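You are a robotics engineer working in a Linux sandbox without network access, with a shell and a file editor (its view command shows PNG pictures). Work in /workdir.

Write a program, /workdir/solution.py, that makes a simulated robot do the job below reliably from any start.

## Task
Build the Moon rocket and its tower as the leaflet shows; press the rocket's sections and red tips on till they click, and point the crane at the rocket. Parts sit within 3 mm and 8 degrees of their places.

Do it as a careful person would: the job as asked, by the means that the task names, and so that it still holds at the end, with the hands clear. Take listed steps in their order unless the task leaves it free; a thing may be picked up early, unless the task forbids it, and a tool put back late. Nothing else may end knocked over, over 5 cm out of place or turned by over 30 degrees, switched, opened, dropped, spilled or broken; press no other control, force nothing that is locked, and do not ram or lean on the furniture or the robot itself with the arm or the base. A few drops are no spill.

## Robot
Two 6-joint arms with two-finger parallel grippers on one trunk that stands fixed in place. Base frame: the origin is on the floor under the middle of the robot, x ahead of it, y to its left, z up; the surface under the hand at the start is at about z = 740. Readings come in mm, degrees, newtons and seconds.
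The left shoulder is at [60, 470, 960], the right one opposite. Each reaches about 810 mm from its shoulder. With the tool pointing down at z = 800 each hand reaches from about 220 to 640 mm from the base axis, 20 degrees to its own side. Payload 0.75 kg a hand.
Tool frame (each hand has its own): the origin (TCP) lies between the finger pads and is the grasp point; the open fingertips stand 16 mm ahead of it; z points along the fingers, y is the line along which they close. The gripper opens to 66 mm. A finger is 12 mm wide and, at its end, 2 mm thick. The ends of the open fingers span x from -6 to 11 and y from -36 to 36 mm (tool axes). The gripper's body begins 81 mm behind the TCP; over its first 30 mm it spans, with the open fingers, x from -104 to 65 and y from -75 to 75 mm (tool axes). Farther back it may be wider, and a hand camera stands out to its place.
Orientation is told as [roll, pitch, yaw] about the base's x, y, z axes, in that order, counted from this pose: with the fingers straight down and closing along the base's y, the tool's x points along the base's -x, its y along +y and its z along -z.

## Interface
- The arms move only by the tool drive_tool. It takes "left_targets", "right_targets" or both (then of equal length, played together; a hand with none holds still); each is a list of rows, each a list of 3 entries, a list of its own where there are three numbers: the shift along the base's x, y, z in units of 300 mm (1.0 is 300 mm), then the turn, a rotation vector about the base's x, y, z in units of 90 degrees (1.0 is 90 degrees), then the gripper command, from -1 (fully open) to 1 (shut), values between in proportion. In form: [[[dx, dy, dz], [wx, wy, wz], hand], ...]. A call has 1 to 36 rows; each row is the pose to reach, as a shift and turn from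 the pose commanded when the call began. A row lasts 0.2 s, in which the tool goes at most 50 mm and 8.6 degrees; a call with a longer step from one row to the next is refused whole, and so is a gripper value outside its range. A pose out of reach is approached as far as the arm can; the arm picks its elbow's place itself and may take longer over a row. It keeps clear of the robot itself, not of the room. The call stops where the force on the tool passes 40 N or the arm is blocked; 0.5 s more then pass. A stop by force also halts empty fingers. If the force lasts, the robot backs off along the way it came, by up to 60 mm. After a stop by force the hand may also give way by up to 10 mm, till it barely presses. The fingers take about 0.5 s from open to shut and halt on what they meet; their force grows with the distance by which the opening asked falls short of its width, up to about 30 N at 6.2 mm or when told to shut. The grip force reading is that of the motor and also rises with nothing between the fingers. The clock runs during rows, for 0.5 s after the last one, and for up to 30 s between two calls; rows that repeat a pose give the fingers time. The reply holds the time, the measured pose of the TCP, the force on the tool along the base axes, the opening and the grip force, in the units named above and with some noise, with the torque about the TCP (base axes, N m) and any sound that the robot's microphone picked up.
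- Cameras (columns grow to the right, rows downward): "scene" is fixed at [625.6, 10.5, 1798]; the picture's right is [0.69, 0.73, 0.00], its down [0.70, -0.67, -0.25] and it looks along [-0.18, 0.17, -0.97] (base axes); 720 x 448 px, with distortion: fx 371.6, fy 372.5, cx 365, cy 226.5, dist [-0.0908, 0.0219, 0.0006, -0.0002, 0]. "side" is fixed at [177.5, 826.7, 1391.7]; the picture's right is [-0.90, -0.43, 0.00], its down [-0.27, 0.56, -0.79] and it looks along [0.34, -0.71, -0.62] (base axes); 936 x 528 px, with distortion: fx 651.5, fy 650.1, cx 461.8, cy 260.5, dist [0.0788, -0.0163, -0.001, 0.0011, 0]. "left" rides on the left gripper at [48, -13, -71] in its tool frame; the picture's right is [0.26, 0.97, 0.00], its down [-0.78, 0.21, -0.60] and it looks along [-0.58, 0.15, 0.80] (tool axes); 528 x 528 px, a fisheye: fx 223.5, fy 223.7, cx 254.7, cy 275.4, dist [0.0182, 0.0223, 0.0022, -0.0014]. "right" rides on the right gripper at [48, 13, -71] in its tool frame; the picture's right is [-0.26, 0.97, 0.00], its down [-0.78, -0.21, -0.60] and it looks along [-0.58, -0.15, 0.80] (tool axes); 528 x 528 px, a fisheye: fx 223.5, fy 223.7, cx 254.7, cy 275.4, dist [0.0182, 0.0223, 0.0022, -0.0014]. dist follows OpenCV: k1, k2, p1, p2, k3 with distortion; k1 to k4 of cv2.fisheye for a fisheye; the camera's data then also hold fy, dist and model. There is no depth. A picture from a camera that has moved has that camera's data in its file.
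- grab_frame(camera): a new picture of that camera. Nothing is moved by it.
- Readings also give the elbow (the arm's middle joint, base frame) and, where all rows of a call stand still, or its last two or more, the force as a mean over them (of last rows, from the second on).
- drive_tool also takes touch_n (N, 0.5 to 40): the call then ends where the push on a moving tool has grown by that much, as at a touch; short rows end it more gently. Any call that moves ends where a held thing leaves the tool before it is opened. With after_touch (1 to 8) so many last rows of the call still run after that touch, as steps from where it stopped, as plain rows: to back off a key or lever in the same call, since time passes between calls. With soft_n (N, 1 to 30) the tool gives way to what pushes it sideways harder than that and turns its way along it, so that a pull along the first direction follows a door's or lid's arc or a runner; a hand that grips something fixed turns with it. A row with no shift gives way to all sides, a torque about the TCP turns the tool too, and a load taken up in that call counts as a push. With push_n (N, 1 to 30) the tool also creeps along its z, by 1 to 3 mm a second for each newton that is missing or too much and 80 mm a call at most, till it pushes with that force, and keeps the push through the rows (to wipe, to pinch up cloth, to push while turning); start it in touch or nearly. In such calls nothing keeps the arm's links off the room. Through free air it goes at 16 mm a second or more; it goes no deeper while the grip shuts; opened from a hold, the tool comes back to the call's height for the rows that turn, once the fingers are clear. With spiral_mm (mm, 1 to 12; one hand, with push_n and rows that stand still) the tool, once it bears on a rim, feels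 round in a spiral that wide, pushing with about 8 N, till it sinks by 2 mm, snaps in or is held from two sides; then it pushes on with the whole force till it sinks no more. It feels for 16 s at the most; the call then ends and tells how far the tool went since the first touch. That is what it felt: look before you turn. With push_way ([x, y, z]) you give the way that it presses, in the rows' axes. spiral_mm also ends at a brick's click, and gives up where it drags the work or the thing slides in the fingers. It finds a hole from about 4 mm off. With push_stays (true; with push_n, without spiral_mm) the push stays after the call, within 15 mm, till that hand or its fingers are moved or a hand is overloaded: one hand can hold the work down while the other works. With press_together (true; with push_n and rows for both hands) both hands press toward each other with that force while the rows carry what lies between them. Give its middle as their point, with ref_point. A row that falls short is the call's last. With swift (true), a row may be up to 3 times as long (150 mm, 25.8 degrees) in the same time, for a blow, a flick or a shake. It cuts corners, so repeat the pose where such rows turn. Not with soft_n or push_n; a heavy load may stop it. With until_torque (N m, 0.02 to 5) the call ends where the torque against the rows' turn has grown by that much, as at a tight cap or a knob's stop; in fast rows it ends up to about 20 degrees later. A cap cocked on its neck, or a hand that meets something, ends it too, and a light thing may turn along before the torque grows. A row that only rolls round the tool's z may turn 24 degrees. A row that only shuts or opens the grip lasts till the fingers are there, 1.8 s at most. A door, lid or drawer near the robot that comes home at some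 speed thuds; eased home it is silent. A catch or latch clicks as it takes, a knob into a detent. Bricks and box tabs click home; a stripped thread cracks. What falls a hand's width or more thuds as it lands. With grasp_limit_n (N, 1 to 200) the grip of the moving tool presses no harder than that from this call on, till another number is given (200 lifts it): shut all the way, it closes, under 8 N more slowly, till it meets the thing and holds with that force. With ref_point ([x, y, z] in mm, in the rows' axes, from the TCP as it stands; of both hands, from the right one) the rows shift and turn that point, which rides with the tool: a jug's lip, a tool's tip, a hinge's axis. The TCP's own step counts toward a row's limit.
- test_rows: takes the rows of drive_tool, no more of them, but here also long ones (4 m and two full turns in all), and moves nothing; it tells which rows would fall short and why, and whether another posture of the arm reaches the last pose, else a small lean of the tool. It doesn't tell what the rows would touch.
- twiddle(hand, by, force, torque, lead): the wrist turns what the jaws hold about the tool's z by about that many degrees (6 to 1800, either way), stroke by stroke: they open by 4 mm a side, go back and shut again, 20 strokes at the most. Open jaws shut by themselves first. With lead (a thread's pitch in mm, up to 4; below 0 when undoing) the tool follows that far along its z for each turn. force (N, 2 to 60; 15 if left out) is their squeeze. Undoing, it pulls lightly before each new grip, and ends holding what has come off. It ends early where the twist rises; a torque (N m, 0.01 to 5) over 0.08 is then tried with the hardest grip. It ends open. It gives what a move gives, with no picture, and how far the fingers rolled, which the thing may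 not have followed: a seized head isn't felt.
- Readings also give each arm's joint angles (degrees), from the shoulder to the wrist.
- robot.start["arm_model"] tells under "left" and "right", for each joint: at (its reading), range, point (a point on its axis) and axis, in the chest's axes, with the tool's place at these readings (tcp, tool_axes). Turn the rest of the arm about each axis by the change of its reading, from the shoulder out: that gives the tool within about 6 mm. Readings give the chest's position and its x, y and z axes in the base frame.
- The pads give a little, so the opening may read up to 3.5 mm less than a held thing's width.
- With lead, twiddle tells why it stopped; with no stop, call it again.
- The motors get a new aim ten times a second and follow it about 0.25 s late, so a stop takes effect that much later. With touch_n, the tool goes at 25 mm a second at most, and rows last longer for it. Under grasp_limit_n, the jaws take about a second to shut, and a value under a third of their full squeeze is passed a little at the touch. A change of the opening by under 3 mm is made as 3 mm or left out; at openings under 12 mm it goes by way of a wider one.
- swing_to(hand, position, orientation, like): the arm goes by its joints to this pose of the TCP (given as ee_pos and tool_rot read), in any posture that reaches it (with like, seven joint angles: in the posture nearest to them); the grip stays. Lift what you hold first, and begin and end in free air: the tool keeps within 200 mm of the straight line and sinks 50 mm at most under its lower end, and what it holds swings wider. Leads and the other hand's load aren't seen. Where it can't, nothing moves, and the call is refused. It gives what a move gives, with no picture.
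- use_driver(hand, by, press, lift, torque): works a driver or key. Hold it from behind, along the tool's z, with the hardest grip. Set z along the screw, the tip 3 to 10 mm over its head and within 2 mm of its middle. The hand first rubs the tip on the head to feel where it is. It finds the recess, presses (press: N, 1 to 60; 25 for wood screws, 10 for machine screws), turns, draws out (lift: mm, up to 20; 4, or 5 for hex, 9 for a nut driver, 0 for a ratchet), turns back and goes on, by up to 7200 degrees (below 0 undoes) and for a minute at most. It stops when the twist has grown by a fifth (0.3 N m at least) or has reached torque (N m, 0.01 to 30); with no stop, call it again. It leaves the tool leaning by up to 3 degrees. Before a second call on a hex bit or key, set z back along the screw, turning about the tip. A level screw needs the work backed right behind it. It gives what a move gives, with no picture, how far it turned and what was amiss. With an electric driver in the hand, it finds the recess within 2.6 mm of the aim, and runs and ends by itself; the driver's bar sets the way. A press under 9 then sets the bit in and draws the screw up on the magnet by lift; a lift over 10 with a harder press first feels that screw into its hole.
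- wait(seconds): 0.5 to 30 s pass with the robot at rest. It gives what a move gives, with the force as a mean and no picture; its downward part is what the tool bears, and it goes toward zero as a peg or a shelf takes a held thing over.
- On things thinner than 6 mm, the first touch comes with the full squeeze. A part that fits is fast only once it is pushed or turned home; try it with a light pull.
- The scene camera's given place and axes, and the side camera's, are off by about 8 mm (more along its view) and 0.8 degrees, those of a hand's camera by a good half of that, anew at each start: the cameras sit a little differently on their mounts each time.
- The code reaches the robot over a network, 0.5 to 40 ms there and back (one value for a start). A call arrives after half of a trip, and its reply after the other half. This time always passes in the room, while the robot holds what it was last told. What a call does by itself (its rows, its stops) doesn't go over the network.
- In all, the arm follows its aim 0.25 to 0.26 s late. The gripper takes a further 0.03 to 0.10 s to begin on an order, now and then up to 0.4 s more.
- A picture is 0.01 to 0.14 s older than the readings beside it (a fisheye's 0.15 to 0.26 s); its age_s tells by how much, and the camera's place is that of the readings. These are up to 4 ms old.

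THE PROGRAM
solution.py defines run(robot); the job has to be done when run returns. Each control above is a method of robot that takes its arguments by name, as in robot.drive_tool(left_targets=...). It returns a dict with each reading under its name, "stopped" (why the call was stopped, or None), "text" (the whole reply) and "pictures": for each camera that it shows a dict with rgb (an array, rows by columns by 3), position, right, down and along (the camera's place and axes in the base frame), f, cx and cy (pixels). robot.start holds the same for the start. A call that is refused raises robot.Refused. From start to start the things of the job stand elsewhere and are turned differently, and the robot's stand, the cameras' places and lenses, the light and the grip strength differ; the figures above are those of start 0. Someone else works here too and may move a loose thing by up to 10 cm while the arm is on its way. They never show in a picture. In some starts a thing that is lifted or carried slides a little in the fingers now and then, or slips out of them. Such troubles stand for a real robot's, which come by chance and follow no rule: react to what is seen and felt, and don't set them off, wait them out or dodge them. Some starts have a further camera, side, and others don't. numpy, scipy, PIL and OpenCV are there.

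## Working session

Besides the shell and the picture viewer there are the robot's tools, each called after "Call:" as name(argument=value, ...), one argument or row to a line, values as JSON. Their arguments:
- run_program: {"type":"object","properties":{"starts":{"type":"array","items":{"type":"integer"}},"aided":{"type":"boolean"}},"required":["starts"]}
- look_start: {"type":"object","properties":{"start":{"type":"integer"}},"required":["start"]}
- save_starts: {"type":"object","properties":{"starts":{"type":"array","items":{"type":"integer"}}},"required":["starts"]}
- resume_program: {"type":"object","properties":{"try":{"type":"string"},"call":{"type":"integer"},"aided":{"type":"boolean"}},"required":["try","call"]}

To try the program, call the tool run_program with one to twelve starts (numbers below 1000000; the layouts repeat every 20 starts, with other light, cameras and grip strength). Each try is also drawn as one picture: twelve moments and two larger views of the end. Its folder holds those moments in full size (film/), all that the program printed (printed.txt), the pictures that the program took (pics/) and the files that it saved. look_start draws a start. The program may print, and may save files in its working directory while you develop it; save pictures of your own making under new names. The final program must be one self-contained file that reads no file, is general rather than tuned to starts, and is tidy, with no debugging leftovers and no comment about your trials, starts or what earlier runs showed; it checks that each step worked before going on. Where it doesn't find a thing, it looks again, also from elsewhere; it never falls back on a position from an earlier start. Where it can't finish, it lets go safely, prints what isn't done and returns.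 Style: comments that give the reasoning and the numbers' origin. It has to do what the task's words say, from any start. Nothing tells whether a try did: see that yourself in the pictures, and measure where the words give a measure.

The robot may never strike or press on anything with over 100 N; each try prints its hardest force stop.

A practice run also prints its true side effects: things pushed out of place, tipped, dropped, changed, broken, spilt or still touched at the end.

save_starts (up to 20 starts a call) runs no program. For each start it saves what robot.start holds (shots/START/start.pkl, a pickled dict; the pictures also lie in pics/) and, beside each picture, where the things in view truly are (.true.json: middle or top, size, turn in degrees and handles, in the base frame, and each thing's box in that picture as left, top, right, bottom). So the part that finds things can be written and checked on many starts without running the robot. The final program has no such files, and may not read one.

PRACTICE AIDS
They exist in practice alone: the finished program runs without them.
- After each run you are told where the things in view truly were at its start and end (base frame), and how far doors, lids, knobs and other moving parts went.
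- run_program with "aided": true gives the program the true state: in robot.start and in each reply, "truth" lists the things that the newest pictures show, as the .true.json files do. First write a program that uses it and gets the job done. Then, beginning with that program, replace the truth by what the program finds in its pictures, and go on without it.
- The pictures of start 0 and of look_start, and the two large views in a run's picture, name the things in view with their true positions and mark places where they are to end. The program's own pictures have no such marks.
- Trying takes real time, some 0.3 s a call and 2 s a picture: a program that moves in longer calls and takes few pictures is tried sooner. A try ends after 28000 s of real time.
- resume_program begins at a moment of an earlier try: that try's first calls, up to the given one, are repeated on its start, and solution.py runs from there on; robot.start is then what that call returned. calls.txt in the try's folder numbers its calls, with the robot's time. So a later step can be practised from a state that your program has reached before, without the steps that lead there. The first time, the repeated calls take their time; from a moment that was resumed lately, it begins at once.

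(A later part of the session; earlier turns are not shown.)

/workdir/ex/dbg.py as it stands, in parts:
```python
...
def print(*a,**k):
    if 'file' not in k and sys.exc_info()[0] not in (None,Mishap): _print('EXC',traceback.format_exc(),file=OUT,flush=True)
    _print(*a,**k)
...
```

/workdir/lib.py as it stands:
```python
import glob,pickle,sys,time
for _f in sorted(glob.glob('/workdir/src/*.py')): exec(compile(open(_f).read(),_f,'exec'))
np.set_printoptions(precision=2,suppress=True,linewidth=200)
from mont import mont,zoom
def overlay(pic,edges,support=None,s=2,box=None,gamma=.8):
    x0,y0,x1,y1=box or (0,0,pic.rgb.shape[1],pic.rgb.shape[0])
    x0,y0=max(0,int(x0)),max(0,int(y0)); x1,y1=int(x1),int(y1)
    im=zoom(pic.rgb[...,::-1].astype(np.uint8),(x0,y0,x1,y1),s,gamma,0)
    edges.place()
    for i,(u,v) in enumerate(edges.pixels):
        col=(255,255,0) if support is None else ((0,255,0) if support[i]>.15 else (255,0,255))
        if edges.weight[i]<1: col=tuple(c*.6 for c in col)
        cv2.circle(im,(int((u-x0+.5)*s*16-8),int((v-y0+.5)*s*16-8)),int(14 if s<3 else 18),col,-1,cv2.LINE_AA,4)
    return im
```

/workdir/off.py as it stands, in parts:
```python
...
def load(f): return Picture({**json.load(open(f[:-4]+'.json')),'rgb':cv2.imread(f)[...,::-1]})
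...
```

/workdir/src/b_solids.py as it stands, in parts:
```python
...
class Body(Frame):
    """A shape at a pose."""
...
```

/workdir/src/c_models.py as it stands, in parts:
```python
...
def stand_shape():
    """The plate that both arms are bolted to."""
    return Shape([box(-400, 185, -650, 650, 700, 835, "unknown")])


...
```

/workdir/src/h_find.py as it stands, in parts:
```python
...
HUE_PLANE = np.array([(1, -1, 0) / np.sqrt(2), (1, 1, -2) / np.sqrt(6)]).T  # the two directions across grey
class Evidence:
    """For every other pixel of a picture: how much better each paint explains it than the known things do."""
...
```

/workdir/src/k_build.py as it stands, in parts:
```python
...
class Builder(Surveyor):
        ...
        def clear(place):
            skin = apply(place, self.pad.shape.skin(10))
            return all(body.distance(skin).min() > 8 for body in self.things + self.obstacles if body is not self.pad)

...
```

View /workdir/v/a.png

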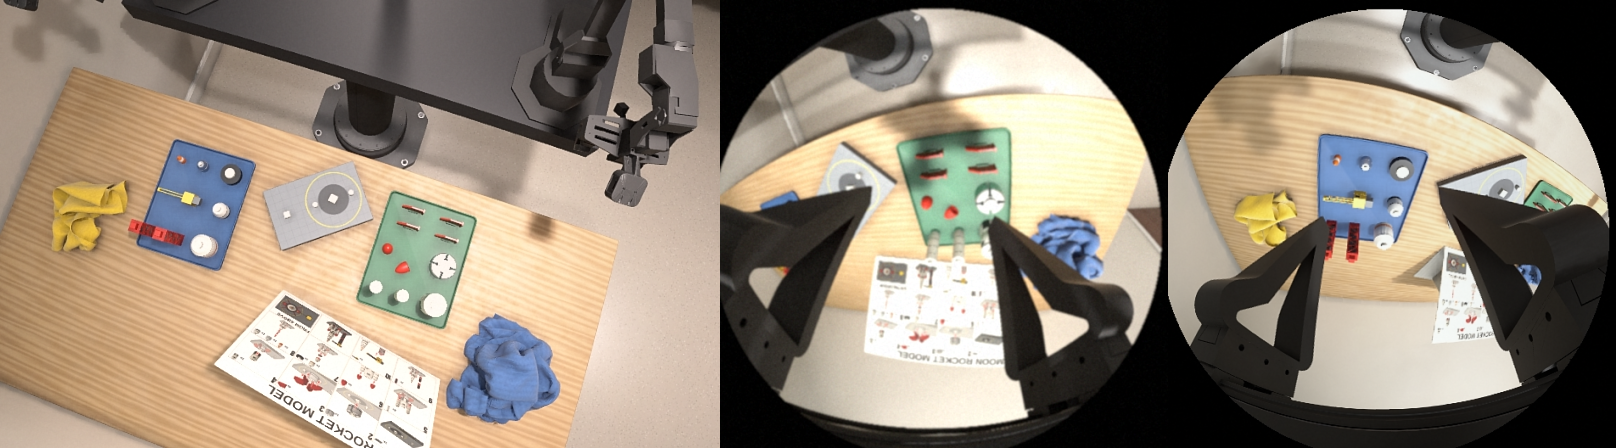

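```bash
cd /workdir && export OMP_NUM_THREADS=1 && cat > t.py <<'EOF'
from off import *
stand=Body('stand',stand_shape(),np.eye(4))
cc=Evidence.colour_cast; OUT=[]
def spy(m): t=cc(m); OUT.append((t,m)); return t
Evidence.colour_cast=staticmethod(spy)
def f(t): return '(%5.2f %5.2f|%5.2f)'%(*(t@HUE_PLANE),t.mean())
for fn in sys.argv[1:]:
    p=load(fn); OUT.clear(); v=Evidence(p,[],[stand]); t,m=OUT[0]; h=m@HUE_PLANE
    H,ex,ey=np.histogram2d(h[:,0],h[:,1],bins=(np.arange(-.4,.4,.02),np.arange(-.6,.4,.02))); H=cv2.GaussianBlur(H,(0,0),1)
    pk=np.argwhere((H==cv2.dilate(H,np.ones((5,5))))&(H>0.1*H.max()))
    print(fn[5:40],f(t),len(m),*['[%.2f %.2f] %.0f'%(ex[i]+.01,ey[j]+.01,100*H[i,j]/H.max()) for i,j in pk])
EOF
python t.py runs/039_start104/pics/{007_scene,011_left,015_right}.png $(for r in runs/03[5-9]*; do ls $r/pics/*scene.png | sed -n 2p; done)
```

```text
039_start104/pics/007_scene.png (-0.05 -0.17|-0.11) 25334 [-0.23 -0.59] 24 [-0.23 -0.23] 31 [-0.09 -0.27] 39 [-0.05 -0.17] 90 [0.03 0.01] 100
039_start104/pics/011_left.png (-0.07 -0.19|-0.05) 17551 [-0.31 -0.25] 35 [-0.07 -0.19] 100 [0.01 -0.01] 25
039_start104/pics/015_right.png (-0.08 -0.18| 0.09) 26802 [-0.25 -0.59] 12 [-0.09 -0.23] 100 [-0.05 -0.11] 58 [-0.01 -0.03] 76
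035_start64/pics/007_scene.png (-0.06 -0.13|-0.07) 25858 [-0.31 -0.29] 25 [-0.09 -0.21] 44 [-0.03 -0.05] 100
035_start73/pics/007_scene.png ( 0.03  0.04|-0.09) 32664 [-0.29 -0.23] 15 [-0.25 -0.59] 27 [-0.09 -0.27] 23 [-0.03 -0.11] 19 [0.03 0.03] 100
035_start74/pics/007_scene.png ( 0.01 -0.01|-0.04) 20262 [-0.31 -0.27] 12 [-0.25 -0.59] 12 [-0.11 -0.31] 15 [0.01 -0.01] 100
035_start75/pics/007_scene.png ( 0.01 -0.04|-0.09) 37394 [-0.31 -0.29] 12 [-0.13 -0.33] 14 [-0.09 -0.25] 27 [0.01 -0.03] 100
036_start76/pics/007_scene.png (-0.01 -0.02|-0.01) 22993 [-0.25 -0.59] 26 [-0.13 -0.29] 23 [-0.01 -0.01] 100
036_start77/pics/007_scene.png ( 0.04  0.08|-0.30) 23831 [-0.29 -0.17] 11 [-0.25 -0.59] 18 [-0.09 -0.23] 19 [-0.07 -0.17] 23 [0.05 0.09] 100
036_start78/pics/007_scene.png ( 0.00  0.04|-0.03) 27297 [-0.29 -0.19] 11 [-0.25 -0.51] 20 [-0.11 -0.23] 21 [-0.07 -0.13] 16 [0.01 0.05] 100
036_start79/pics/007_scene.png ( 0.00 -0.03|-0.02) 18806 [-0.31 -0.25] 12 [-0.25 -0.57] 20 [-0.11 -0.27] 21 [0.01 -0.03] 100
037_start80/pics/007_scene.png (-0.01 -0.05|-0.06) 22543 [-0.33 -0.27] 10 [-0.25 -0.59] 15 [-0.09 -0.23] 32 [-0.01 -0.03] 100
037_start81/pics/007_scene.png (-0.03 -0.08|-0.14) 26442 [-0.31 -0.31] 19 [-0.17 -0.37] 15 [-0.11 -0.29] 51 [-0.03 -0.07] 100
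037_start82/pics/007_scene.png (-0.00 -0.05|-0.06) 24280 [-0.13 -0.33] 13 [-0.11 -0.27] 11 [-0.01 -0.05] 100
037_start85/pics/006_scene.png ( 0.02 -0.00| 0.03) 21076 [-0.31 -0.23] 11 [-0.23 -0.55] 30 [-0.09 -0.25] 24 [0.01 -0.01] 100
037_start87/pics/007_scene.png (-0.01 -0.02| 0.05) 36396 [-0.31 -0.25] 15 [-0.13 -0.29] 19 [-0.05 -0.15] 20 [-0.01 -0.03] 100
038_start83/pics/006_scene.png ( 0.03  0.06|-0.04) 17566 [-0.25 -0.59] 35 [-0.23 -0.21] 21 [-0.09 -0.25] 25 [0.03 0.07] 100
038_start86/pics/007_scene.png (-0.02 -0.10| 0.03) 23763 [-0.31 -0.35] 11 [-0.15 -0.37] 15 [-0.11 -0.29] 17 [-0.01 -0.09] 100
038_start88/pics/007_scene.png ( 0.02  0.04|-0.03) 22120 [-0.31 -0.19] 15 [-0.23 -0.51] 31 [-0.05 -0.15] 78 [0.03 0.05] 100
038_start89/pics/007_scene.png (-0.11 -0.27|-0.21) 24155 [-0.35 -0.27] 29 [-0.25 -0.59] 13 [-0.11 -0.27] 100 [0.01 -0.01] 98
038_start90/pics/007_scene.png ( 0.04  0.03|-0.11) 27772 [-0.27 -0.23] 11 [-0.23 -0.59] 21 [-0.09 -0.27] 16 [-0.03 -0.15] 22 [0.03 0.01] 100
038_start91/pics/007_scene.png ( 0.03  0.05|-0.15) 24160 [-0.27 -0.59] 26 [-0.25 -0.21] 22 [-0.09 -0.21] 50 [0.03 0.05] 100
038_start92/pics/007_scene.png ( 0.00 -0.00|-0.12) 22952 [-0.13 -0.31] 13 [-0.11 -0.23] 11 [0.01 0.01] 100
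039_start103/pics/007_scene.png ( 0.01  0.01| 0.03) 14043 [-0.33 -0.23] 16 [-0.23 -0.53] 37 [-0.11 -0.25] 36 [0.01 0.03] 100
039_start104/pics/007_scene.png (-0.05 -0.17|-0.11) 25334 [-0.23 -0.59] 24 [-0.23 -0.23] 31 [-0.09 -0.27] 39 [-0.05 -0.17] 90 [0.03 0.01] 100
039_start107/pics/007_scene.png ( 0.04  0.09|-0.05) 19710 [-0.21 -0.45] 23 [-0.09 -0.19] 19 [-0.03 -0.09] 14 [0.03 0.09] 100
039_start108/pics/007_scene.png ( 0.02  0.06|-0.11) 33204 [-0.31 -0.19] 15 [-0.25 -0.53] 20 [-0.11 -0.23] 22 [-0.07 -0.15] 26 [0.03 0.07] 100
```

```bash
cd /workdir; ls; wc -l src/*; cat t.py; cat build.py
```

```text
D.pkl
armfit.py
ba.py
build.py
cal.pkl
cam.py
camfit.py
corr.py
ed.py
endv.py
ex
exlib.py
fric.py
hand.py
lib.py
log.txt
mont.py
mstat.py
o1
o2
off.py
old
ph.py
pics
plot.py
pr.py
rs.py
runs
shapes_d.py
shots
solution.py
src
start0
t.py
t1.py
t4.py
t5.py
t6.py
t7.py
tipfit.py
tips.pkl
tparts.py
tplan.py
truth.py
tscene.py
undef.py
v
wb.py
   132 src/a_geom.py
   184 src/b_solids.py
   113 src/c_models.py
   250 src/d_vision.py
   197 src/e_arm.py
   139 src/f_rig.py
   315 src/g_plan.py
   187 src/h_find.py
    53 src/i_steps.py
   307 src/j_survey.py
   432 src/k_build.py
  2309 total
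from off import *
stand=Body('stand',stand_shape(),np.eye(4))
cc=Evidence.colour_cast; OUT=[]
def spy(m): t=cc(m); OUT.append((t,m)); return t
Evidence.colour_cast=staticmethod(spy)
def f(t): return '(%5.2f %5.2f|%5.2f)'%(*(t@HUE_PLANE),t.mean())
for fn in sys.argv[1:]:
    p=load(fn); OUT.clear(); v=Evidence(p,[],[stand]); t,m=OUT[0]; h=m@HUE_PLANE
    H,ex,ey=np.histogram2d(h[:,0],h[:,1],bins=(np.arange(-.4,.4,.02),np.arange(-.6,.4,.02))); H=cv2.GaussianBlur(H,(0,0),1)
    pk=np.argwhere((H==cv2.dilate(H,np.ones((5,5))))&(H>0.1*H.max()))
    print(fn[5:40],f(t),len(m),*['[%.2f %.2f] %.0f'%(ex[i]+.01,ey[j]+.01,100*H[i,j]/H.max()) for i,j in pk])
"""build.py [extra.py ...] : concatenates src/*.py (+ extras) into solution.py"""
import sys,glob
files=sorted(glob.glob('/workdir/src/*.py'))+sys.argv[1:]
open('/workdir/solution.py','w').write('\n\n\n'.join(open(f).read().strip('\n') for f in files)+'\n')
```

```bash
cd /workdir; cat src/h_find.py
```

```text
# ------------------------------------------------------------------ finding things

HUE_PLANE = np.array([(1, -1, 0) / np.sqrt(2), (1, 1, -2) / np.sqrt(6)]).T  # the two directions across grey


class Evidence:
    """For every other pixel of a picture: how much better each paint explains it than the known things do."""

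    def __init__(self, picture, grounds, others, former=()):
        """grounds are what things stand on, and former such grounds as have been moved a little."""
        self.picture, self.eye = picture, picture.T[:3, 3]
        colour = cv2.resize(picture.rgb, None, fx=0.5, fy=0.5, interpolation=cv2.INTER_AREA)
        self.size = colour.shape[:2]
        pixels = lattice((0.5, 0.5), picture.rgb.shape[1::-1], 2)
        self.rays = picture.rays(pixels)
        self.depth, index, _, self.paint = cast(grounds, self.eye, self.rays)
        self.paint[index < 0] = PAINT["wood"]
        # The hand is modelled only roughly, so a wide border round it is left out.
        hand = (cast(picture.fingers, self.eye, self.rays)[1] >= 0).reshape(self.size).astype(np.uint8)
        self.valid = picture.shows(pixels) & (cv2.dilate(hand, np.ones((9, 9))).ravel() == 0)
        colour, spots = colour.reshape(-1, 3), (self.eye + self.depth[:, None] * self.rays)[:, :2]
        near = self.valid & np.all((spots > WORK_AREA[0]) & (spots < WORK_AREA[1]), axis=1)
        near &= cast(former, self.eye, self.rays)[1] < 0
        logs, level = np.log(colour + 6), colour.mean(1)
        misses = logs - PAINT_LOG[self.paint]
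        # A colour that is clipped has lost its hue, and a table that is mostly near to that is bleached all over.
        telling, table = near & (colour.max(1) < 248), near & (index < 0)
        if (table & (colour.max(1) > 235)).sum() > table.sum() / 2 and (telling & ~table).sum() > 500:
            telling &= ~table
        tint = self.colour_cast(misses[telling])
        self.likelihood = np.array([self.judge(logs - tint, level, paint) for paint in range(len(PAINTS))], np.float32)
        # A ground also explains whatever has its own commonest colour, however much glare has changed that.
        for paint in np.flatnonzero(np.bincount(self.paint[near]) > 500):
            own = self.judge(logs - self.colour_cast(misses[near & (self.paint == paint)]), level, paint)
            self.likelihood[paint] = np.maximum(self.likelihood[paint], own)
        self.explain(others)

    @staticmethod
    def colour_cast(misses):
        """The commonest difference between the ground's colours and the usual ones: the camera's tint and exposure."""
        tint = np.median(misses, 0) if len(misses) else np.zeros(3)
        for _ in range(6):
            weight = np.exp(-(norm((misses - tint) @ HUE_PLANE) / 0.1) ** 2 - ((misses - tint).mean(1) / 0.5) ** 2)
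            tint = tint + weight @ (misses - tint) / (weight.sum() + 1)
        return tint

    def judge(self, logs, level, paint):
        """A paint's log likelihood. Its hue may be bleached, or tinted by the ground; shade may darken it."""
        slack, miss = PAINT_SLACK[paint], logs - PAINT_LOG[paint]
        own = 0.2 * np.sqrt(slack) * PAINT_LOG[paint] @ HUE_PLANE
        tint = 0.12 * slack * (PAINT_LOG @ HUE_PLANE)[self.paint]
        x, y = (miss @ HUE_PLANE - tint * (slack > 1.3)).T
        noise, brighter = (0.04 + 2 / (level + 6)) ** 2, miss.mean(1)
        a, b, c = (own[i] * own[j] + tint[:, i] * tint[:, j] + noise * (i == j) for i, j in ((0, 0), (0, 1), (1, 1)))
        return -0.5 * ((c * x * x - 2 * b * x * y + a * y * y) / (a * c - b * b) + np.log(a * c - b * b)
                       + (brighter / np.where(brighter > 0, 0.25 * slack, 0.6)) ** 2)

    def explain(self, bodies):
        """Takes more things as known."""
        depth, index, _, paint = cast(bodies, self.eye, self.rays)
        front = (index >= 0) & (depth < self.depth)
        self.depth[front], self.paint[front] = depth[front], paint[front]
        known = self.likelihood[self.paint, np.arange(len(self.paint))]
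        # What neither paint explains says nothing for either of them, hence the floor.
        self.gain = np.clip(np.maximum(self.likelihood, -1) - np.maximum(known, -1), -3, 3) / 3
        self.valid &= self.paint != PAINT["unknown"]

    def weigh(self, points, paints, normals=None):
        """The gains at points, and the pixels that a square millimetre there covers (none where it is hidden)."""
        sight = self.eye - points
        distance = norm(sight)
        cell = np.clip(self.picture.project(points) / 2, 0, np.array(self.size[::-1]) - 1).astype(int)
        at = cell[..., 1] * self.size[1] + cell[..., 0]
        facing = 1 if normals is None else np.maximum((sight * normals).sum(-1), 0) / distance
        visible = (distance < self.depth[at] + 12) & self.valid[at]
        return self.gain[paints, at], facing * (self.picture.focal / distance) ** 2 * visible


class Finder:
    """Looks for things of one shape: first by their colours at every pose, then by their edges at the best few."""

    def __init__(self, name, shape, headings, period=None):
        self.name, self.shape, self.random = name, shape, np.random.default_rng(0)
        # Lines drawn at random meet a surface evenly, so their entry points are a fair sample of it.
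        body, hits = Body(name, shape, shift(z=TABLE_Z + 40 * shape.radius) @ shift(*-shape.middle)), []
        for way in unit(self.random.normal(size=(80, 3))):
            eye = apply(body.T, shape.middle) + 20 * shape.radius * way
            across = unit(np.cross(way, self.random.normal(size=(30, 3)))) * np.sqrt(self.random.random((30, 1)))
            rays = unit(across / 20 - way)
            depth, index, normal, paint = cast([body], eye, rays)
            hits += list(np.c_[apply(inverse(body.T), eye + depth[:, None] * rays), normal, paint][index >= 0])
        hits = self.random.permutation(hits)[:400]
        self.points, self.normals, self.paints = hits[:, :3], hits[:, 3:6], hits[:, 6].astype(int)
        grid = self.random.uniform(shape.low, shape.high, (4000, 3))
        self.centre = grid[shape.distance(grid) < 0].mean(0)
        self.headings, self.rests = headings, self.toppled(period) if period else []

    def toppled(self, period):
        """The other ways to rest on a floor: those where tipping by 10 degrees either way would lift the centre.

        What falls over doesn't end up balanced with its centre much higher than it could be."""
        corners = np.vstack([solid.corners for solid in self.shape.solids]) - self.centre
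        angles, rests = np.arange(0, 360, 2), []
        for axis in "yx" if period == 360 else "y":
            heights = np.array([-apply(turn(axis, angle), corners)[:, 2].min() for angle in angles])
            lowest = np.min([np.roll(heights, k) for k in range(-5, 6)], axis=0)
            for angle, height in zip(angles[heights == lowest], heights[heights == lowest]):
                if 0 < angle < (360 if period == 360 else 181) and (axis, angle) != ("x", 180):
                    rests.append((height, shift(z=height) @ turn(axis, angle) @ shift(*-self.centre)))
        return [rest for height, rest in rests if height < 1.6 * min(height for height, _ in rests)]

    def weigh(self, views, poses, count=None):
        """Gains and weights: view x pose x surface point."""
        axes = np.swapaxes(poses[:, :3, :3], 1, 2)
        points, normals = self.points[:count] @ axes + poses[:, None, :3, 3], self.normals[:count] @ axes
        return np.swapaxes([view.weigh(points, self.paints[:count], normals) for view in views], 0, 1)

    def scores(self, views, poses, count=None):
        return np.concatenate([self.weigh(views, poses[first:first + 2000], count).prod(0).sum(0).mean(1)
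                               for first in range(0, len(poses), 2000)])

    def candidates(self, views, spots, rests, headings):
        """Scores and poses for a centre over any of the spots (x, y, floor): a few turns at each of the best places."""
        poses, paints = [], np.flatnonzero(np.bincount(self.paints) > len(self.paints) / 8)
        for rest in rests:
            weighed = [view.weigh(spots + (0, 0, apply(rest, self.centre)[2]), paints[:, None]) for view in views]
            promise = sum(gain.max(0) * weight for gain, weight in weighed)
            turned = np.array([turn("z", angle) @ rest for angle in headings])
            poses += [shift(*spot) @ turned for spot in spots[np.argsort(-promise)[:800 // len(rests)]]]
        poses = np.concatenate(poses)
        poses, found = poses[np.argsort(-self.scores(views, poses, 50))], []
        for _ in range(4):
            centres = poses[:, :2, :3] @ self.centre + poses[:, :2, 3]
            here = norm(centres - centres[:1]) < 0.8 * self.shape.radius
            rivals, poses = poses[here][:400], poses[~here]
            rivals = rivals[np.argsort(-self.scores(views, rivals))] if len(rivals) else rivals
            for _ in range(4):
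                if len(rivals):
                    found.append(self.polish(views, rivals[0]))
                    cos = ((rivals[:, :3, :3] * rivals[0, :3, :3]).sum((1, 2)) - 1) / 2
                    rivals = rivals[cos < np.cos(np.radians(20))]
        return found

    def polish(self, views, T):
        for size in 0.1 * self.shape.radius * np.array([1, 0.5, 0.25]):
            middle = shift(*apply(T, self.centre))
            steps = self.random.normal(size=(40, 3)) * (size, size, 40 * size / self.shape.radius)
            steps[0] = 0
            poses = np.array([middle @ upright(x, y, 0, yaw) @ inverse(middle) @ T for x, y, yaw in steps])
            scores = self.scores(views, poses)
            T = poses[scores.argmax()]
        return scores.max(), T

    def verify(self, views, T, others):
        """Fits a candidate to the four clearest views of it; returns it, and the share of its edges borne out."""
        body, clearness = Body(self.name, self.shape, T), self.weigh(views, T[None])[1].sum((1, 2))
        pictures = [views[k].picture for k in np.argsort(clearness)[-4:]]
        free = {body: resting_spread(body, 0.05 * self.shape.radius + 1.5)}
        share, count = Fit(pictures, others + [body], [body], free, reach=(9, 4, 3), guesses=300).seen(body)
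        return body, share * count / (count + 10)

    def find(self, views, spots, others):
        """The likeliest thing (or None), and the share of its edges borne out."""
        best, top = (0.0, None, 0.0), None
        # Most things stand, so that is tried first and gets the benefit of the doubt.
        standing, lying = ([shift(*-self.centre[:2])], self.headings, 0.08), (self.rests, range(0, 360, ROUND), 0)
        for rests, headings, bonus in standing, lying:
            found = self.candidates(views, spots, rests, headings) if rests and best[2] < 0.8 else []
            for score, T in sorted((each for each in found if each[0] > 0), key=lambda each: -each[0]):
                # The merit counts the colours' evidence and the edges'; a true thing shows 90 % of its edges at most.
                merit = bonus + 0.5 * np.log(score / (top or score))
                if merit + 0.9 > best[0]:
                    body, share = self.verify(views, T, others)
                    core = apply(body.T, (self.points[:40] + self.centre) / 2)
                    if all((other.distance(core) < 0.5).mean() < 0.4 for other in others):  # not inside another thing
                        best, top = max(best, (merit + share, body, share), key=lambda result: result[0]), top or score
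        return best[1:]


def resting_spread(part, doubt):
    """How a part that rests on something flat may be off: in place and heading, and a little in lean if it lies."""
    middle = part.T @ shift(*part.shape.middle)
    lean, heading = 1.5 * doubt if lies(part) else 0, doubt * min(80 / part.shape.radius, 2.5)
    free = spread_about(shift(*middle[:3, 3]), part.T, doubt, doubt, 0.1 * lean, lean, lean, heading)
    if part.name == "fin" and not lean:  # its holder lets it lean by some 10 degrees either way
        free = np.c_[free, spread_about(part.T, part.T, 0, 0, 0, 2 * doubt)]
    return free
```

```bash
cd /workdir; cat src/j_survey.py; cat src/i_steps.py
```

```text
# ------------------------------------------------------------------ getting about, and keeping track

class Mishap(Exception):
    """A step didn't work out; it may be tried again."""


class Surveyor(Rig):
    """Knows where everything is: the landmarks, the loose parts and what must not be touched.

    Whatever a picture fails to show at its place goes into lost, to be searched for."""

    # Large parts are looked for first, so that their pixels aren't taken for small ones.
    KIT = ["first", "second", "tail", "tower", "tower", "booster", "booster", "ring", "third", "crane", "tip", "tip",
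           "fin", "fin", "fin", "fin", "capsule", "escape"]
    # The share of its edges that a thing must show. True things mostly show 60 % or more, wrong places under 40 %.
    SURE, FOUND, MISSED = 0.6, 0.5, 0.35
    PLENTY = 100  # points on the pad's edges; fewer may all be on one straight edge, and fit anywhere along it
    # Heights, headings and tilts of the hand for seeing a spot from several sides.
    VIEWS = (210, 0, 10), (185, -40, 10), (185, 40, 10), (165, 0, -10)

    def __init__(self, robot):
        super().__init__(robot)
        self.outlines = {arm: Outline(arm) for arm in self.arms}
        self.obstacles = [Body("stand", stand_shape(), np.eye(4))]
        self.pad, self.trays, self.loose, self.lost, self.parked = None, [], [], [], set()
        self.finders = {name: Finder(name, kind.shape, range(0, kind.period, ROUND), kind.period)
                        for name, kind in KINDS.items()}
        for name, shape, headings in (("leaflet", leaflet_shape(), range(-45, 46, ROUND)),  # it faces its reader
                                      ("green tray", tray_shape("green"), range(0, 180, ROUND)),
                                      ("blue tray", tray_shape("blue"), range(0, 180, ROUND)),
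                                      ("pad", pad_shape(), range(0, 360, ROUND))):
            self.finders[name] = Finder(name, shape, headings)

    def built(self):
        return [body for body in self.things if body not in self.landmarks + self.loose]

    # -------------------------------------------------------------- moving

    def travel(self, arm, goal):
        path = route(self.outlines[arm], goal, self.things + self.obstacles)
        if path is None:
            raise Mishap("there is no room on the way")
        self.parked.discard(arm)
        self.follow(arm, path, rest=2)
        if self.cut_short:
            raise Mishap("the arm was stopped on its way")
        # No friction is as large as 2.5 degrees, so the robot must then have changed its command by itself.
        if not arm.sure or abs(arm.q - path[-1]).max() > np.radians(2.5):
            self.take_command(arm)
            self.move(arm, goal, 8, rest=2)

    def park(self, arm):
        """Takes a hand to the side of the table, out of the other's way and the scene camera's."""
        if arm not in self.parked:
            self.travel(arm, shift(280, arm.side * 520, 1040) @ TOOL_DOWN)
            self.parked.add(arm)

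    def work_with(self, arm):
        for other in self.arms:
            if other is not arm:
                self.park(other)

    def correct(self, arm, goal, tolerance, tries=2):
        """Friction leaves a move off by about a millimetre each way, by chance, so another may do better."""
        for _ in range(tries):
            miss = goal[:3, 3] - arm.T[:3, 3]
            if norm(miss[:2]) < tolerance and abs(miss[2]) < 1.8:
                break
            self.move(arm, goal, 4)

    def view(self, arm, point, height, heading, tilt):
        """Brings a hand's camera to where it has a point of the table in view, ahead of the fingers, if it can."""
        way = point[:2] - arm.chain.shoulder[:2]
        for higher, back, ahead in sorted(itertools.product((0, 50, 110, 180), (0, 50, 100), (0, 20)), key=sum):
            x, y = arm.chain.shoulder[:2] + unit(way) * np.clip(norm(way) - 70 - back, 250, 510 + 3 * ahead - back)
            place = upright(x, y, TABLE_Z + height + higher, bearing(way) + heading)
            goal = place @ turn("y", -tilt - ahead) @ TOOL_DOWN
            load = apply(arm.held.local, KINDS[arm.held.name].skin) if arm.held else np.zeros((0, 3))
            others = [body for body in self.things + self.obstacles if body is not arm.held]
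            if strain(arm, goal) < 3 and self.outlines[arm].room(arm.angles(goal), OPEN, others, load) > 2.4:
                self.work_with(arm)
                arm.opening = arm.opening if arm.held else OPEN
                self.travel(arm, goal)
                return True
        return False

    def nearest_arm(self, point):
        return min(self.arms, key=lambda arm: (arm.held is None, norm(point[:2] - arm.chain.shoulder[:2])))

    # -------------------------------------------------------------- looking

    def shown(self, fit, body):
        """The share of a body's edges that fit, and their number.

        Glare can wipe out a flat thing's edges, so what is built on it may vouch for it."""
        share, count = fit.seen(body)
        return max(share, fit.seen(body, *(part for part in self.built() if part.rides(body)))[0]), count

    def missed(self, fit, body):
        """Whether a picture that shows enough of a body's place doesn't show the body; a lost one must show well."""
        share, count = self.shown(fit, body)
        return (count < self.PLENTY or share < self.SURE) if body in self.lost else (count > 40 and share < self.MISSED)

    def look(self, picture, free=None, reach=(9, 3), guesses=300, without=()):
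        """Fits the arm, the landmarks and the free things to a picture of a hand.

        A tray that doesn't fit is just left out, since each part on it is looked for by itself."""
        free, covariance = free or {}, self.covariance.copy()
        fixed = [body for body in self.things if body not in [*self.loose, *free] and not any(map(body.rides, without))]
        fit = self.fit(picture, fixed + list(free), free, reach, guesses)
        share, count = self.shown(fit, self.pad)
        if self.pad in fixed and share < self.SURE and count >= self.PLENTY:  # a wider search catches it after a nudge
            fit.undo()
            self.loosen(self.pad, 8)
            fit = self.fit(picture, fixed + list(free), free, (max(reach[0], 30), 9, 3), max(guesses, 2000))
            if self.shown(fit, self.pad)[0] < max(share + 0.15, self.SURE) or fit.seen(self.pad)[1] < self.PLENTY:
                fit.undo()
                self.covariance = covariance.copy()
                fit = self.fit(picture, fixed + list(free), free, reach, guesses)
        moved = [body for body in self.landmarks if body in fixed and self.missed(fit, body)]
        gone = self.pad in moved and (count >= self.PLENTY or self.pad in self.lost)
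        self.lost = [body for body in self.lost if body not in fixed] + ([self.pad] if gone else [])
        if not moved:
            self.accept(fit)
            return fit
        fit.undo()
        self.covariance = covariance
        return self.look(picture, free, reach, guesses, [*without, *moved])

    def check_on_others(self, picture, but):
        """Refines the loose parts that a picture shows from near by, and notes those that have gone."""
        for part in self.loose:
            if part not in [but, *self.lost] and norm(part.T[:3, 3] - picture.T[:3, 3]) < 260:
                fit = Fit([picture], self.things, [part], {part: resting_spread(part, 1.5)}, reach=(8, 3), guesses=100)
                if self.missed(fit, part):
                    self.lost.append(part)
                if fit.seen(part)[0] < 0.7 or fit.seen(part)[1] < 40:
                    fit.undo()

    def scout(self, arm, point, views=VIEWS, reach=(12, 4), guesses=500, without=()):
        """Pictures of a spot from several sides. Each stays put beside the nearest landmark as that is refined."""
        pictures = []
        for view in views:
            if self.view(arm, point, *view):
                pictures.append(self.shoot(arm))
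                self.look(pictures[-1], None, reach, guesses, without)
                pictures[-1].freeze(min(self.landmarks, key=lambda body: norm(body.T[:2, 3] - point[:2])))
        return pictures

    # -------------------------------------------------------------- finding

    def spots(self, spacing, middle=None, radius=np.inf):
        """Where a thing may rest (x, y, floor): anywhere within reach, or near some point."""
        grid = lattice(*WORK_AREA, spacing)
        grid = grid if middle is None else grid[norm(grid - middle[:2]) < radius]
        return np.c_[grid, floor_under(self.landmarks, grid)[0]]

    def settle_on_floor(self, part):
        """Makes a loose part ride on the tray or pad that it rests on."""
        middle = apply(part.T, part.shape.middle)[None, :2]
        part.attach(next((body for body in self.landmarks if floor_under([body], middle)[0] > TABLE_Z), None))

    def find_landmarks(self):
        """Finds the leaflet, the trays and the pad: in the scene camera's picture, or else from a raised hand."""
        found, stand = {}, self.obstacles[:1]
        spots = np.insert(lattice((200, -650), (900, 650), 14), 2, TABLE_Z, axis=1)
        for arm, y in [(None, 0)] * 2 + [(arm, arm.side * y) for y in (250, 0, 100) for arm in self.arms]:
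            if arm and not self.view(arm, np.array([450, y]), 300, 0, 10):
                continue
            picture = self.shoot(arm) if arm else Picture(self.robot.grab_frame(camera="scene")["pictures"]["scene"])
            picture.freeze()
            view = Evidence(picture, [], stand + list(found.values()))
            for name in ("leaflet", "green tray", "blue tray", "pad"):
                if name not in found:
                    where = spots[spots[:, 0] > 480] if name == "leaflet" else spots  # it stands behind the rest
                    body, share = self.finders[name].find([view], where, stand + list(found.values()))
                    if share > (0.4 if name == "leaflet" else 0.6):  # the leaflet's print hides many of its edges
                        found[name] = body
                        view.explain([body])
            if len(found) == 4:
                self.obstacles[1:] = [found["leaflet"]]
                self.pad, self.trays = found["pad"], [found["green tray"], found["blue tray"]]
                self.begin_with([*self.trays, self.pad])
                self.loose, self.lost = [], []
                return
        raise Mishap("the leaflet, the trays and the pad weren't all found")

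    def align(self, pictures):
        """Makes the trays and some pictures agree, since parts are told by how they differ from their ground."""
        play = spread(1.5, 1.5, 1.5, 0.3, 0.3, 0.3)
        for picture in pictures:
            picture.freeze()
        for tray in self.trays:
            near = [picture for picture in pictures if norm(picture.T[:2, 3] - tray.T[:2, 3]) < 230]
            free = {tray: spread(10, 10, yaw=3), **dict.fromkeys(near, play)}
            fit = Fit(near, self.things, [tray], free, reach=(30, 9, 3), guesses=2000)
            if self.missed(fit, tray):
                fit.undo()
                self.relocate(tray, near)
            self.loosen(tray, 2)
        for picture in pictures:
            Fit([picture], self.things, self.landmarks, {picture: play}, reach=(8, 3), guesses=100)

    def find_parts(self, names, pictures, spots):
        """Looks for loose parts at spots in pictures of the hands; returns the names of those that weren't found."""
        others = self.obstacles + [body for body in self.things if body not in self.landmarks]
        views, missing = [Evidence(picture, self.landmarks, others) for picture in pictures], list(names)
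        # A find that is faint or lies may be a piece of another part, so it has to wait till those are accounted for.
        for choosy, name in itertools.product((True, False), names):
            part, share = self.finders[name].find(views, spots, self.things) if views and name in missing else (None, 0)
            if share > self.FOUND and not (choosy and (share < self.SURE or lies(part))):
                missing.remove(name)
                self.settle_on_floor(part)
                self.things.append(part)
                self.loose.append(part)
                for view in views:
                    view.explain([part])
                    # Each part that is found also pins the pictures down better for the smaller ones to come.
                    play = spread(0.7, 0.7, 0.7, 0.15, 0.15, 0.15)
                    Fit([view.picture], self.things, self.things, {view.picture: play}, reach=(3,))
        return missing

    def search_round(self, names, point, views, radius):
        pictures = self.scout(self.nearest_arm(point), point, views)
        self.align(pictures)
        return self.find_parts(names, pictures, self.spots(4, point, radius))

    def search(self, names, near):
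        """Looks for parts round a point, then round the landmarks, then all over the table."""
        names = self.search_round(names, near, self.VIEWS, 170)
        wider = [body.T[:2, 3] for body in self.landmarks] + list(lattice((320, -480), (700, 500), 240))
        for point in sorted(wider, key=lambda point: norm(point - near[:2])):
            if names:
                names = self.search_round(names, point, self.VIEWS[:3], 200)
        if names:
            raise Mishap(f"the {names[0]} is nowhere to be seen")

    def calibrate(self, arm):
        """Learns an arm's errors roughly. Till then its readings and the landmarks may together be 45 px off.

        So wide a search can go astray, so it counts only if the pad then fits well; the trays just lead the way."""
        for view in (240, 0, 10), (210, 35, 25), (210, -35, 20), (290, 0, 0), (180, 0, 30):
            if self.view(arm, self.pad.T[:3, 3], *view):
                fit = self.fit(self.shoot(arm), self.landmarks, None, (48, 20, 9, 4), 4000)
                share, count = fit.seen(self.pad)
                if share > self.SURE and count >= self.PLENTY:
                    self.accept(fit)
                    for tray in self.trays:
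                        self.loosen(tray, 5)
                    return
                fit.undo()
        raise Mishap(f"the {arm.hand} hand can't make out the pad")

    def survey(self):
        """Finds all loose parts anew. While nothing is built, the landmarks and the arms' errors are found anew too."""
        built, pictures = self.built(), []
        if not built:
            for arm in self.arms:
                self.park(arm)
            self.find_landmarks()
        # The arm that sees the pad from nearer goes first, which leaves less in doubt for the other.
        for arm in sorted(self.arms, key=lambda arm: arm is not self.nearest_arm(self.pad.T[:3, 3])):
            if not built:
                self.calibrate(arm)
            # A far tray's plain edges are easily taken for others, so trays count only from near by.
            sides = (210, 35, 25), (210, -35, 20)
            pictures += self.scout(arm, self.pad.T[:3, 3], sides, (24, 9, 3), 2000, self.trays)
            for tray, other in itertools.permutations(self.trays):
                if self.nearest_arm(tray.T[:3, 3]) is arm:
                    pictures += self.scout(arm, tray.T[:3, 3], self.VIEWS, (24, 9, 3), 2000, [other])
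        self.things, self.loose, self.lost = self.landmarks + built, [], [self.pad] if self.pad in self.lost else []
        self.recover()
        self.align(pictures)
        spots, missing = self.spots(4), collections.Counter(self.KIT) - collections.Counter(part.name for part in built)
        missing = self.find_parts(list(missing.elements()), pictures, spots[spots[:, 2] == TABLE_Z + TRAY_FLOOR])
        if missing:
            self.search(missing, self.trays[0].T[:3, 3])

    def relocate(self, landmark, pictures):
        """Finds a tray or the pad that was moved, if it can; what stands on it goes along."""
        grounds = [body for body in self.landmarks if body is not landmark]
        others = [body for body in self.things + self.obstacles if not body.rides(landmark)]
        views = [Evidence(picture, grounds, others, [landmark]) for picture in pictures]
        spots = self.spots(8, landmark.T[:3, 3], 140) * (1, 1, 0) + (0, 0, TABLE_Z)
        body, share = self.finders[landmark.name].find(views, spots, others) if views else (None, 0)
        if share > self.FOUND:
            # A tray looks the same either way round, and a shove doesn't turn it so far.
            landmark.T = upright(*body.T[:3, 3], yaw_of(landmark.T) + wrap(yaw_of(body.T) - yaw_of(landmark.T), 180))
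            self.loosen(landmark, 3)
        return share > self.FOUND

    def recover(self):
        """Searches for whatever is lost. A part can be searched for only with empty hands."""
        if self.pad in self.lost:
            self.lost.remove(self.pad)  # it may show again from elsewhere
            middle = self.pad.T[:3, 3]
            pictures = self.scout(self.nearest_arm(middle), middle, ((260, 0, 10), (230, -40, 10), (230, 40, 10)))
            if self.pad in self.lost:
                if not self.relocate(self.pad, pictures):
                    raise Mishap("the pad isn't to be found")
                self.lost.remove(self.pad)
        parts = sorted(self.lost, key=lambda part: self.KIT.index(part.name))
        if parts and not any(arm.held for arm in self.arms):
            for part in parts:
                for listed in (self.lost, self.loose, self.things):
                    listed.remove(part)
            self.search([part.name for part in parts], parts[0].T[:3, 3])
# ------------------------------------------------------------------ the leaflet

class Step:
    """One part's place: its pose on the part of an earlier step (base; None is the pad).

    entry is the height above that place at which the part first meets its peg or slot,
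    and aside how far along the base's x it must keep from that place on its way down."""

    def __init__(self, title, name, base, local, entry, clicks=False, aside=0.0):
        self.title, self.name, self.base, self.local = title, name, base, local
        self.entry, self.clicks, self.aside = entry, clicks, aside
        self.part, self.fast = None, False  # what is in this place, and whether it has clicked

    def ground(self, pad):
        return self.base.part if self.base else pad

    def station(self, pad):
        return Station(self.ground(pad).T @ self.local, self.entry + 8, self)


def leaflet_steps():
    """The leaflet's steps in its order; the steps within one inner list may come in any order."""
    tail = Step("tail section", "tail", None, upright(ROCKET_X, 0, PAD_TOP, 45), 9.9)
    fins = [Step("fin", "fin", tail, turn("z", yaw) @ shift(FIN_RADIUS), 34.2) for yaw in (0, 90, 180, 270)]
    first = Step("first stage", "first", tail, shift(z=34.2), 8.9, True)
    # A booster stands only 1.4 mm from the tail, and would land on its rim if it came straight down.
    boosters = [Step("booster", "booster", None, shift(ROCKET_X + side * BOOSTER_OFFSET, 0, PAD_TOP), 11.9,
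                     aside=side * 7) for side in (-1, 1)]
    tips = [Step("red tip", "tip", booster, shift(z=99.1), 7.8, True) for booster in boosters]
    ring = Step("black ring", "ring", first, shift(z=80.4), 8.9, True)
    second = Step("second stage", "second", ring, shift(z=16.2), 9.0, True)
    third = Step("third stage", "third", second, shift(z=56.6), 8.8, True)
    capsule = Step("capsule", "capsule", third, shift(z=39.6), 7.8, True)
    escape = Step("escape tower", "escape", capsule, shift(z=27.3), 6.6, True)
    lower = Step("lower tower section", "tower", None, shift(TOWER_X, 0, PAD_TOP), 11.9)
    upper = Step("upper tower section", "tower", lower, shift(z=100.2), 11.8)
    crane = Step("crane", "crane", upper, shift(z=100.2), 11.8)  # its jib is along the pad's x, toward the rocket
    return [[tail], fins, [first], boosters, tips, [ring], [second], [third], [capsule], [escape],
            [lower], [upper], [crane]]


def rehearse(outlines, pad, trays, loose, obstacles):
    """What each step would cost with the pad at some place, worked out on copies of the parts; 20 stands for no way."""
    loose = [Body(part.name, part.shape, part.T) for part in loose]
    bodies, costs = [pad, *trays, *loose, *obstacles], []
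    for group in leaflet_steps():
        while goals := [step.station(pad) for step in group if step.part is None]:
            cost, leg, part = next_carry(outlines, [pad, *trays], bodies, loose, goals)
            goal = leg.goal if leg else goals[0]
            goal.step.part, part.T = part, goal.T
            loose.remove(part)
            costs.append(min(cost, 20))
    return np.array(costs)
```

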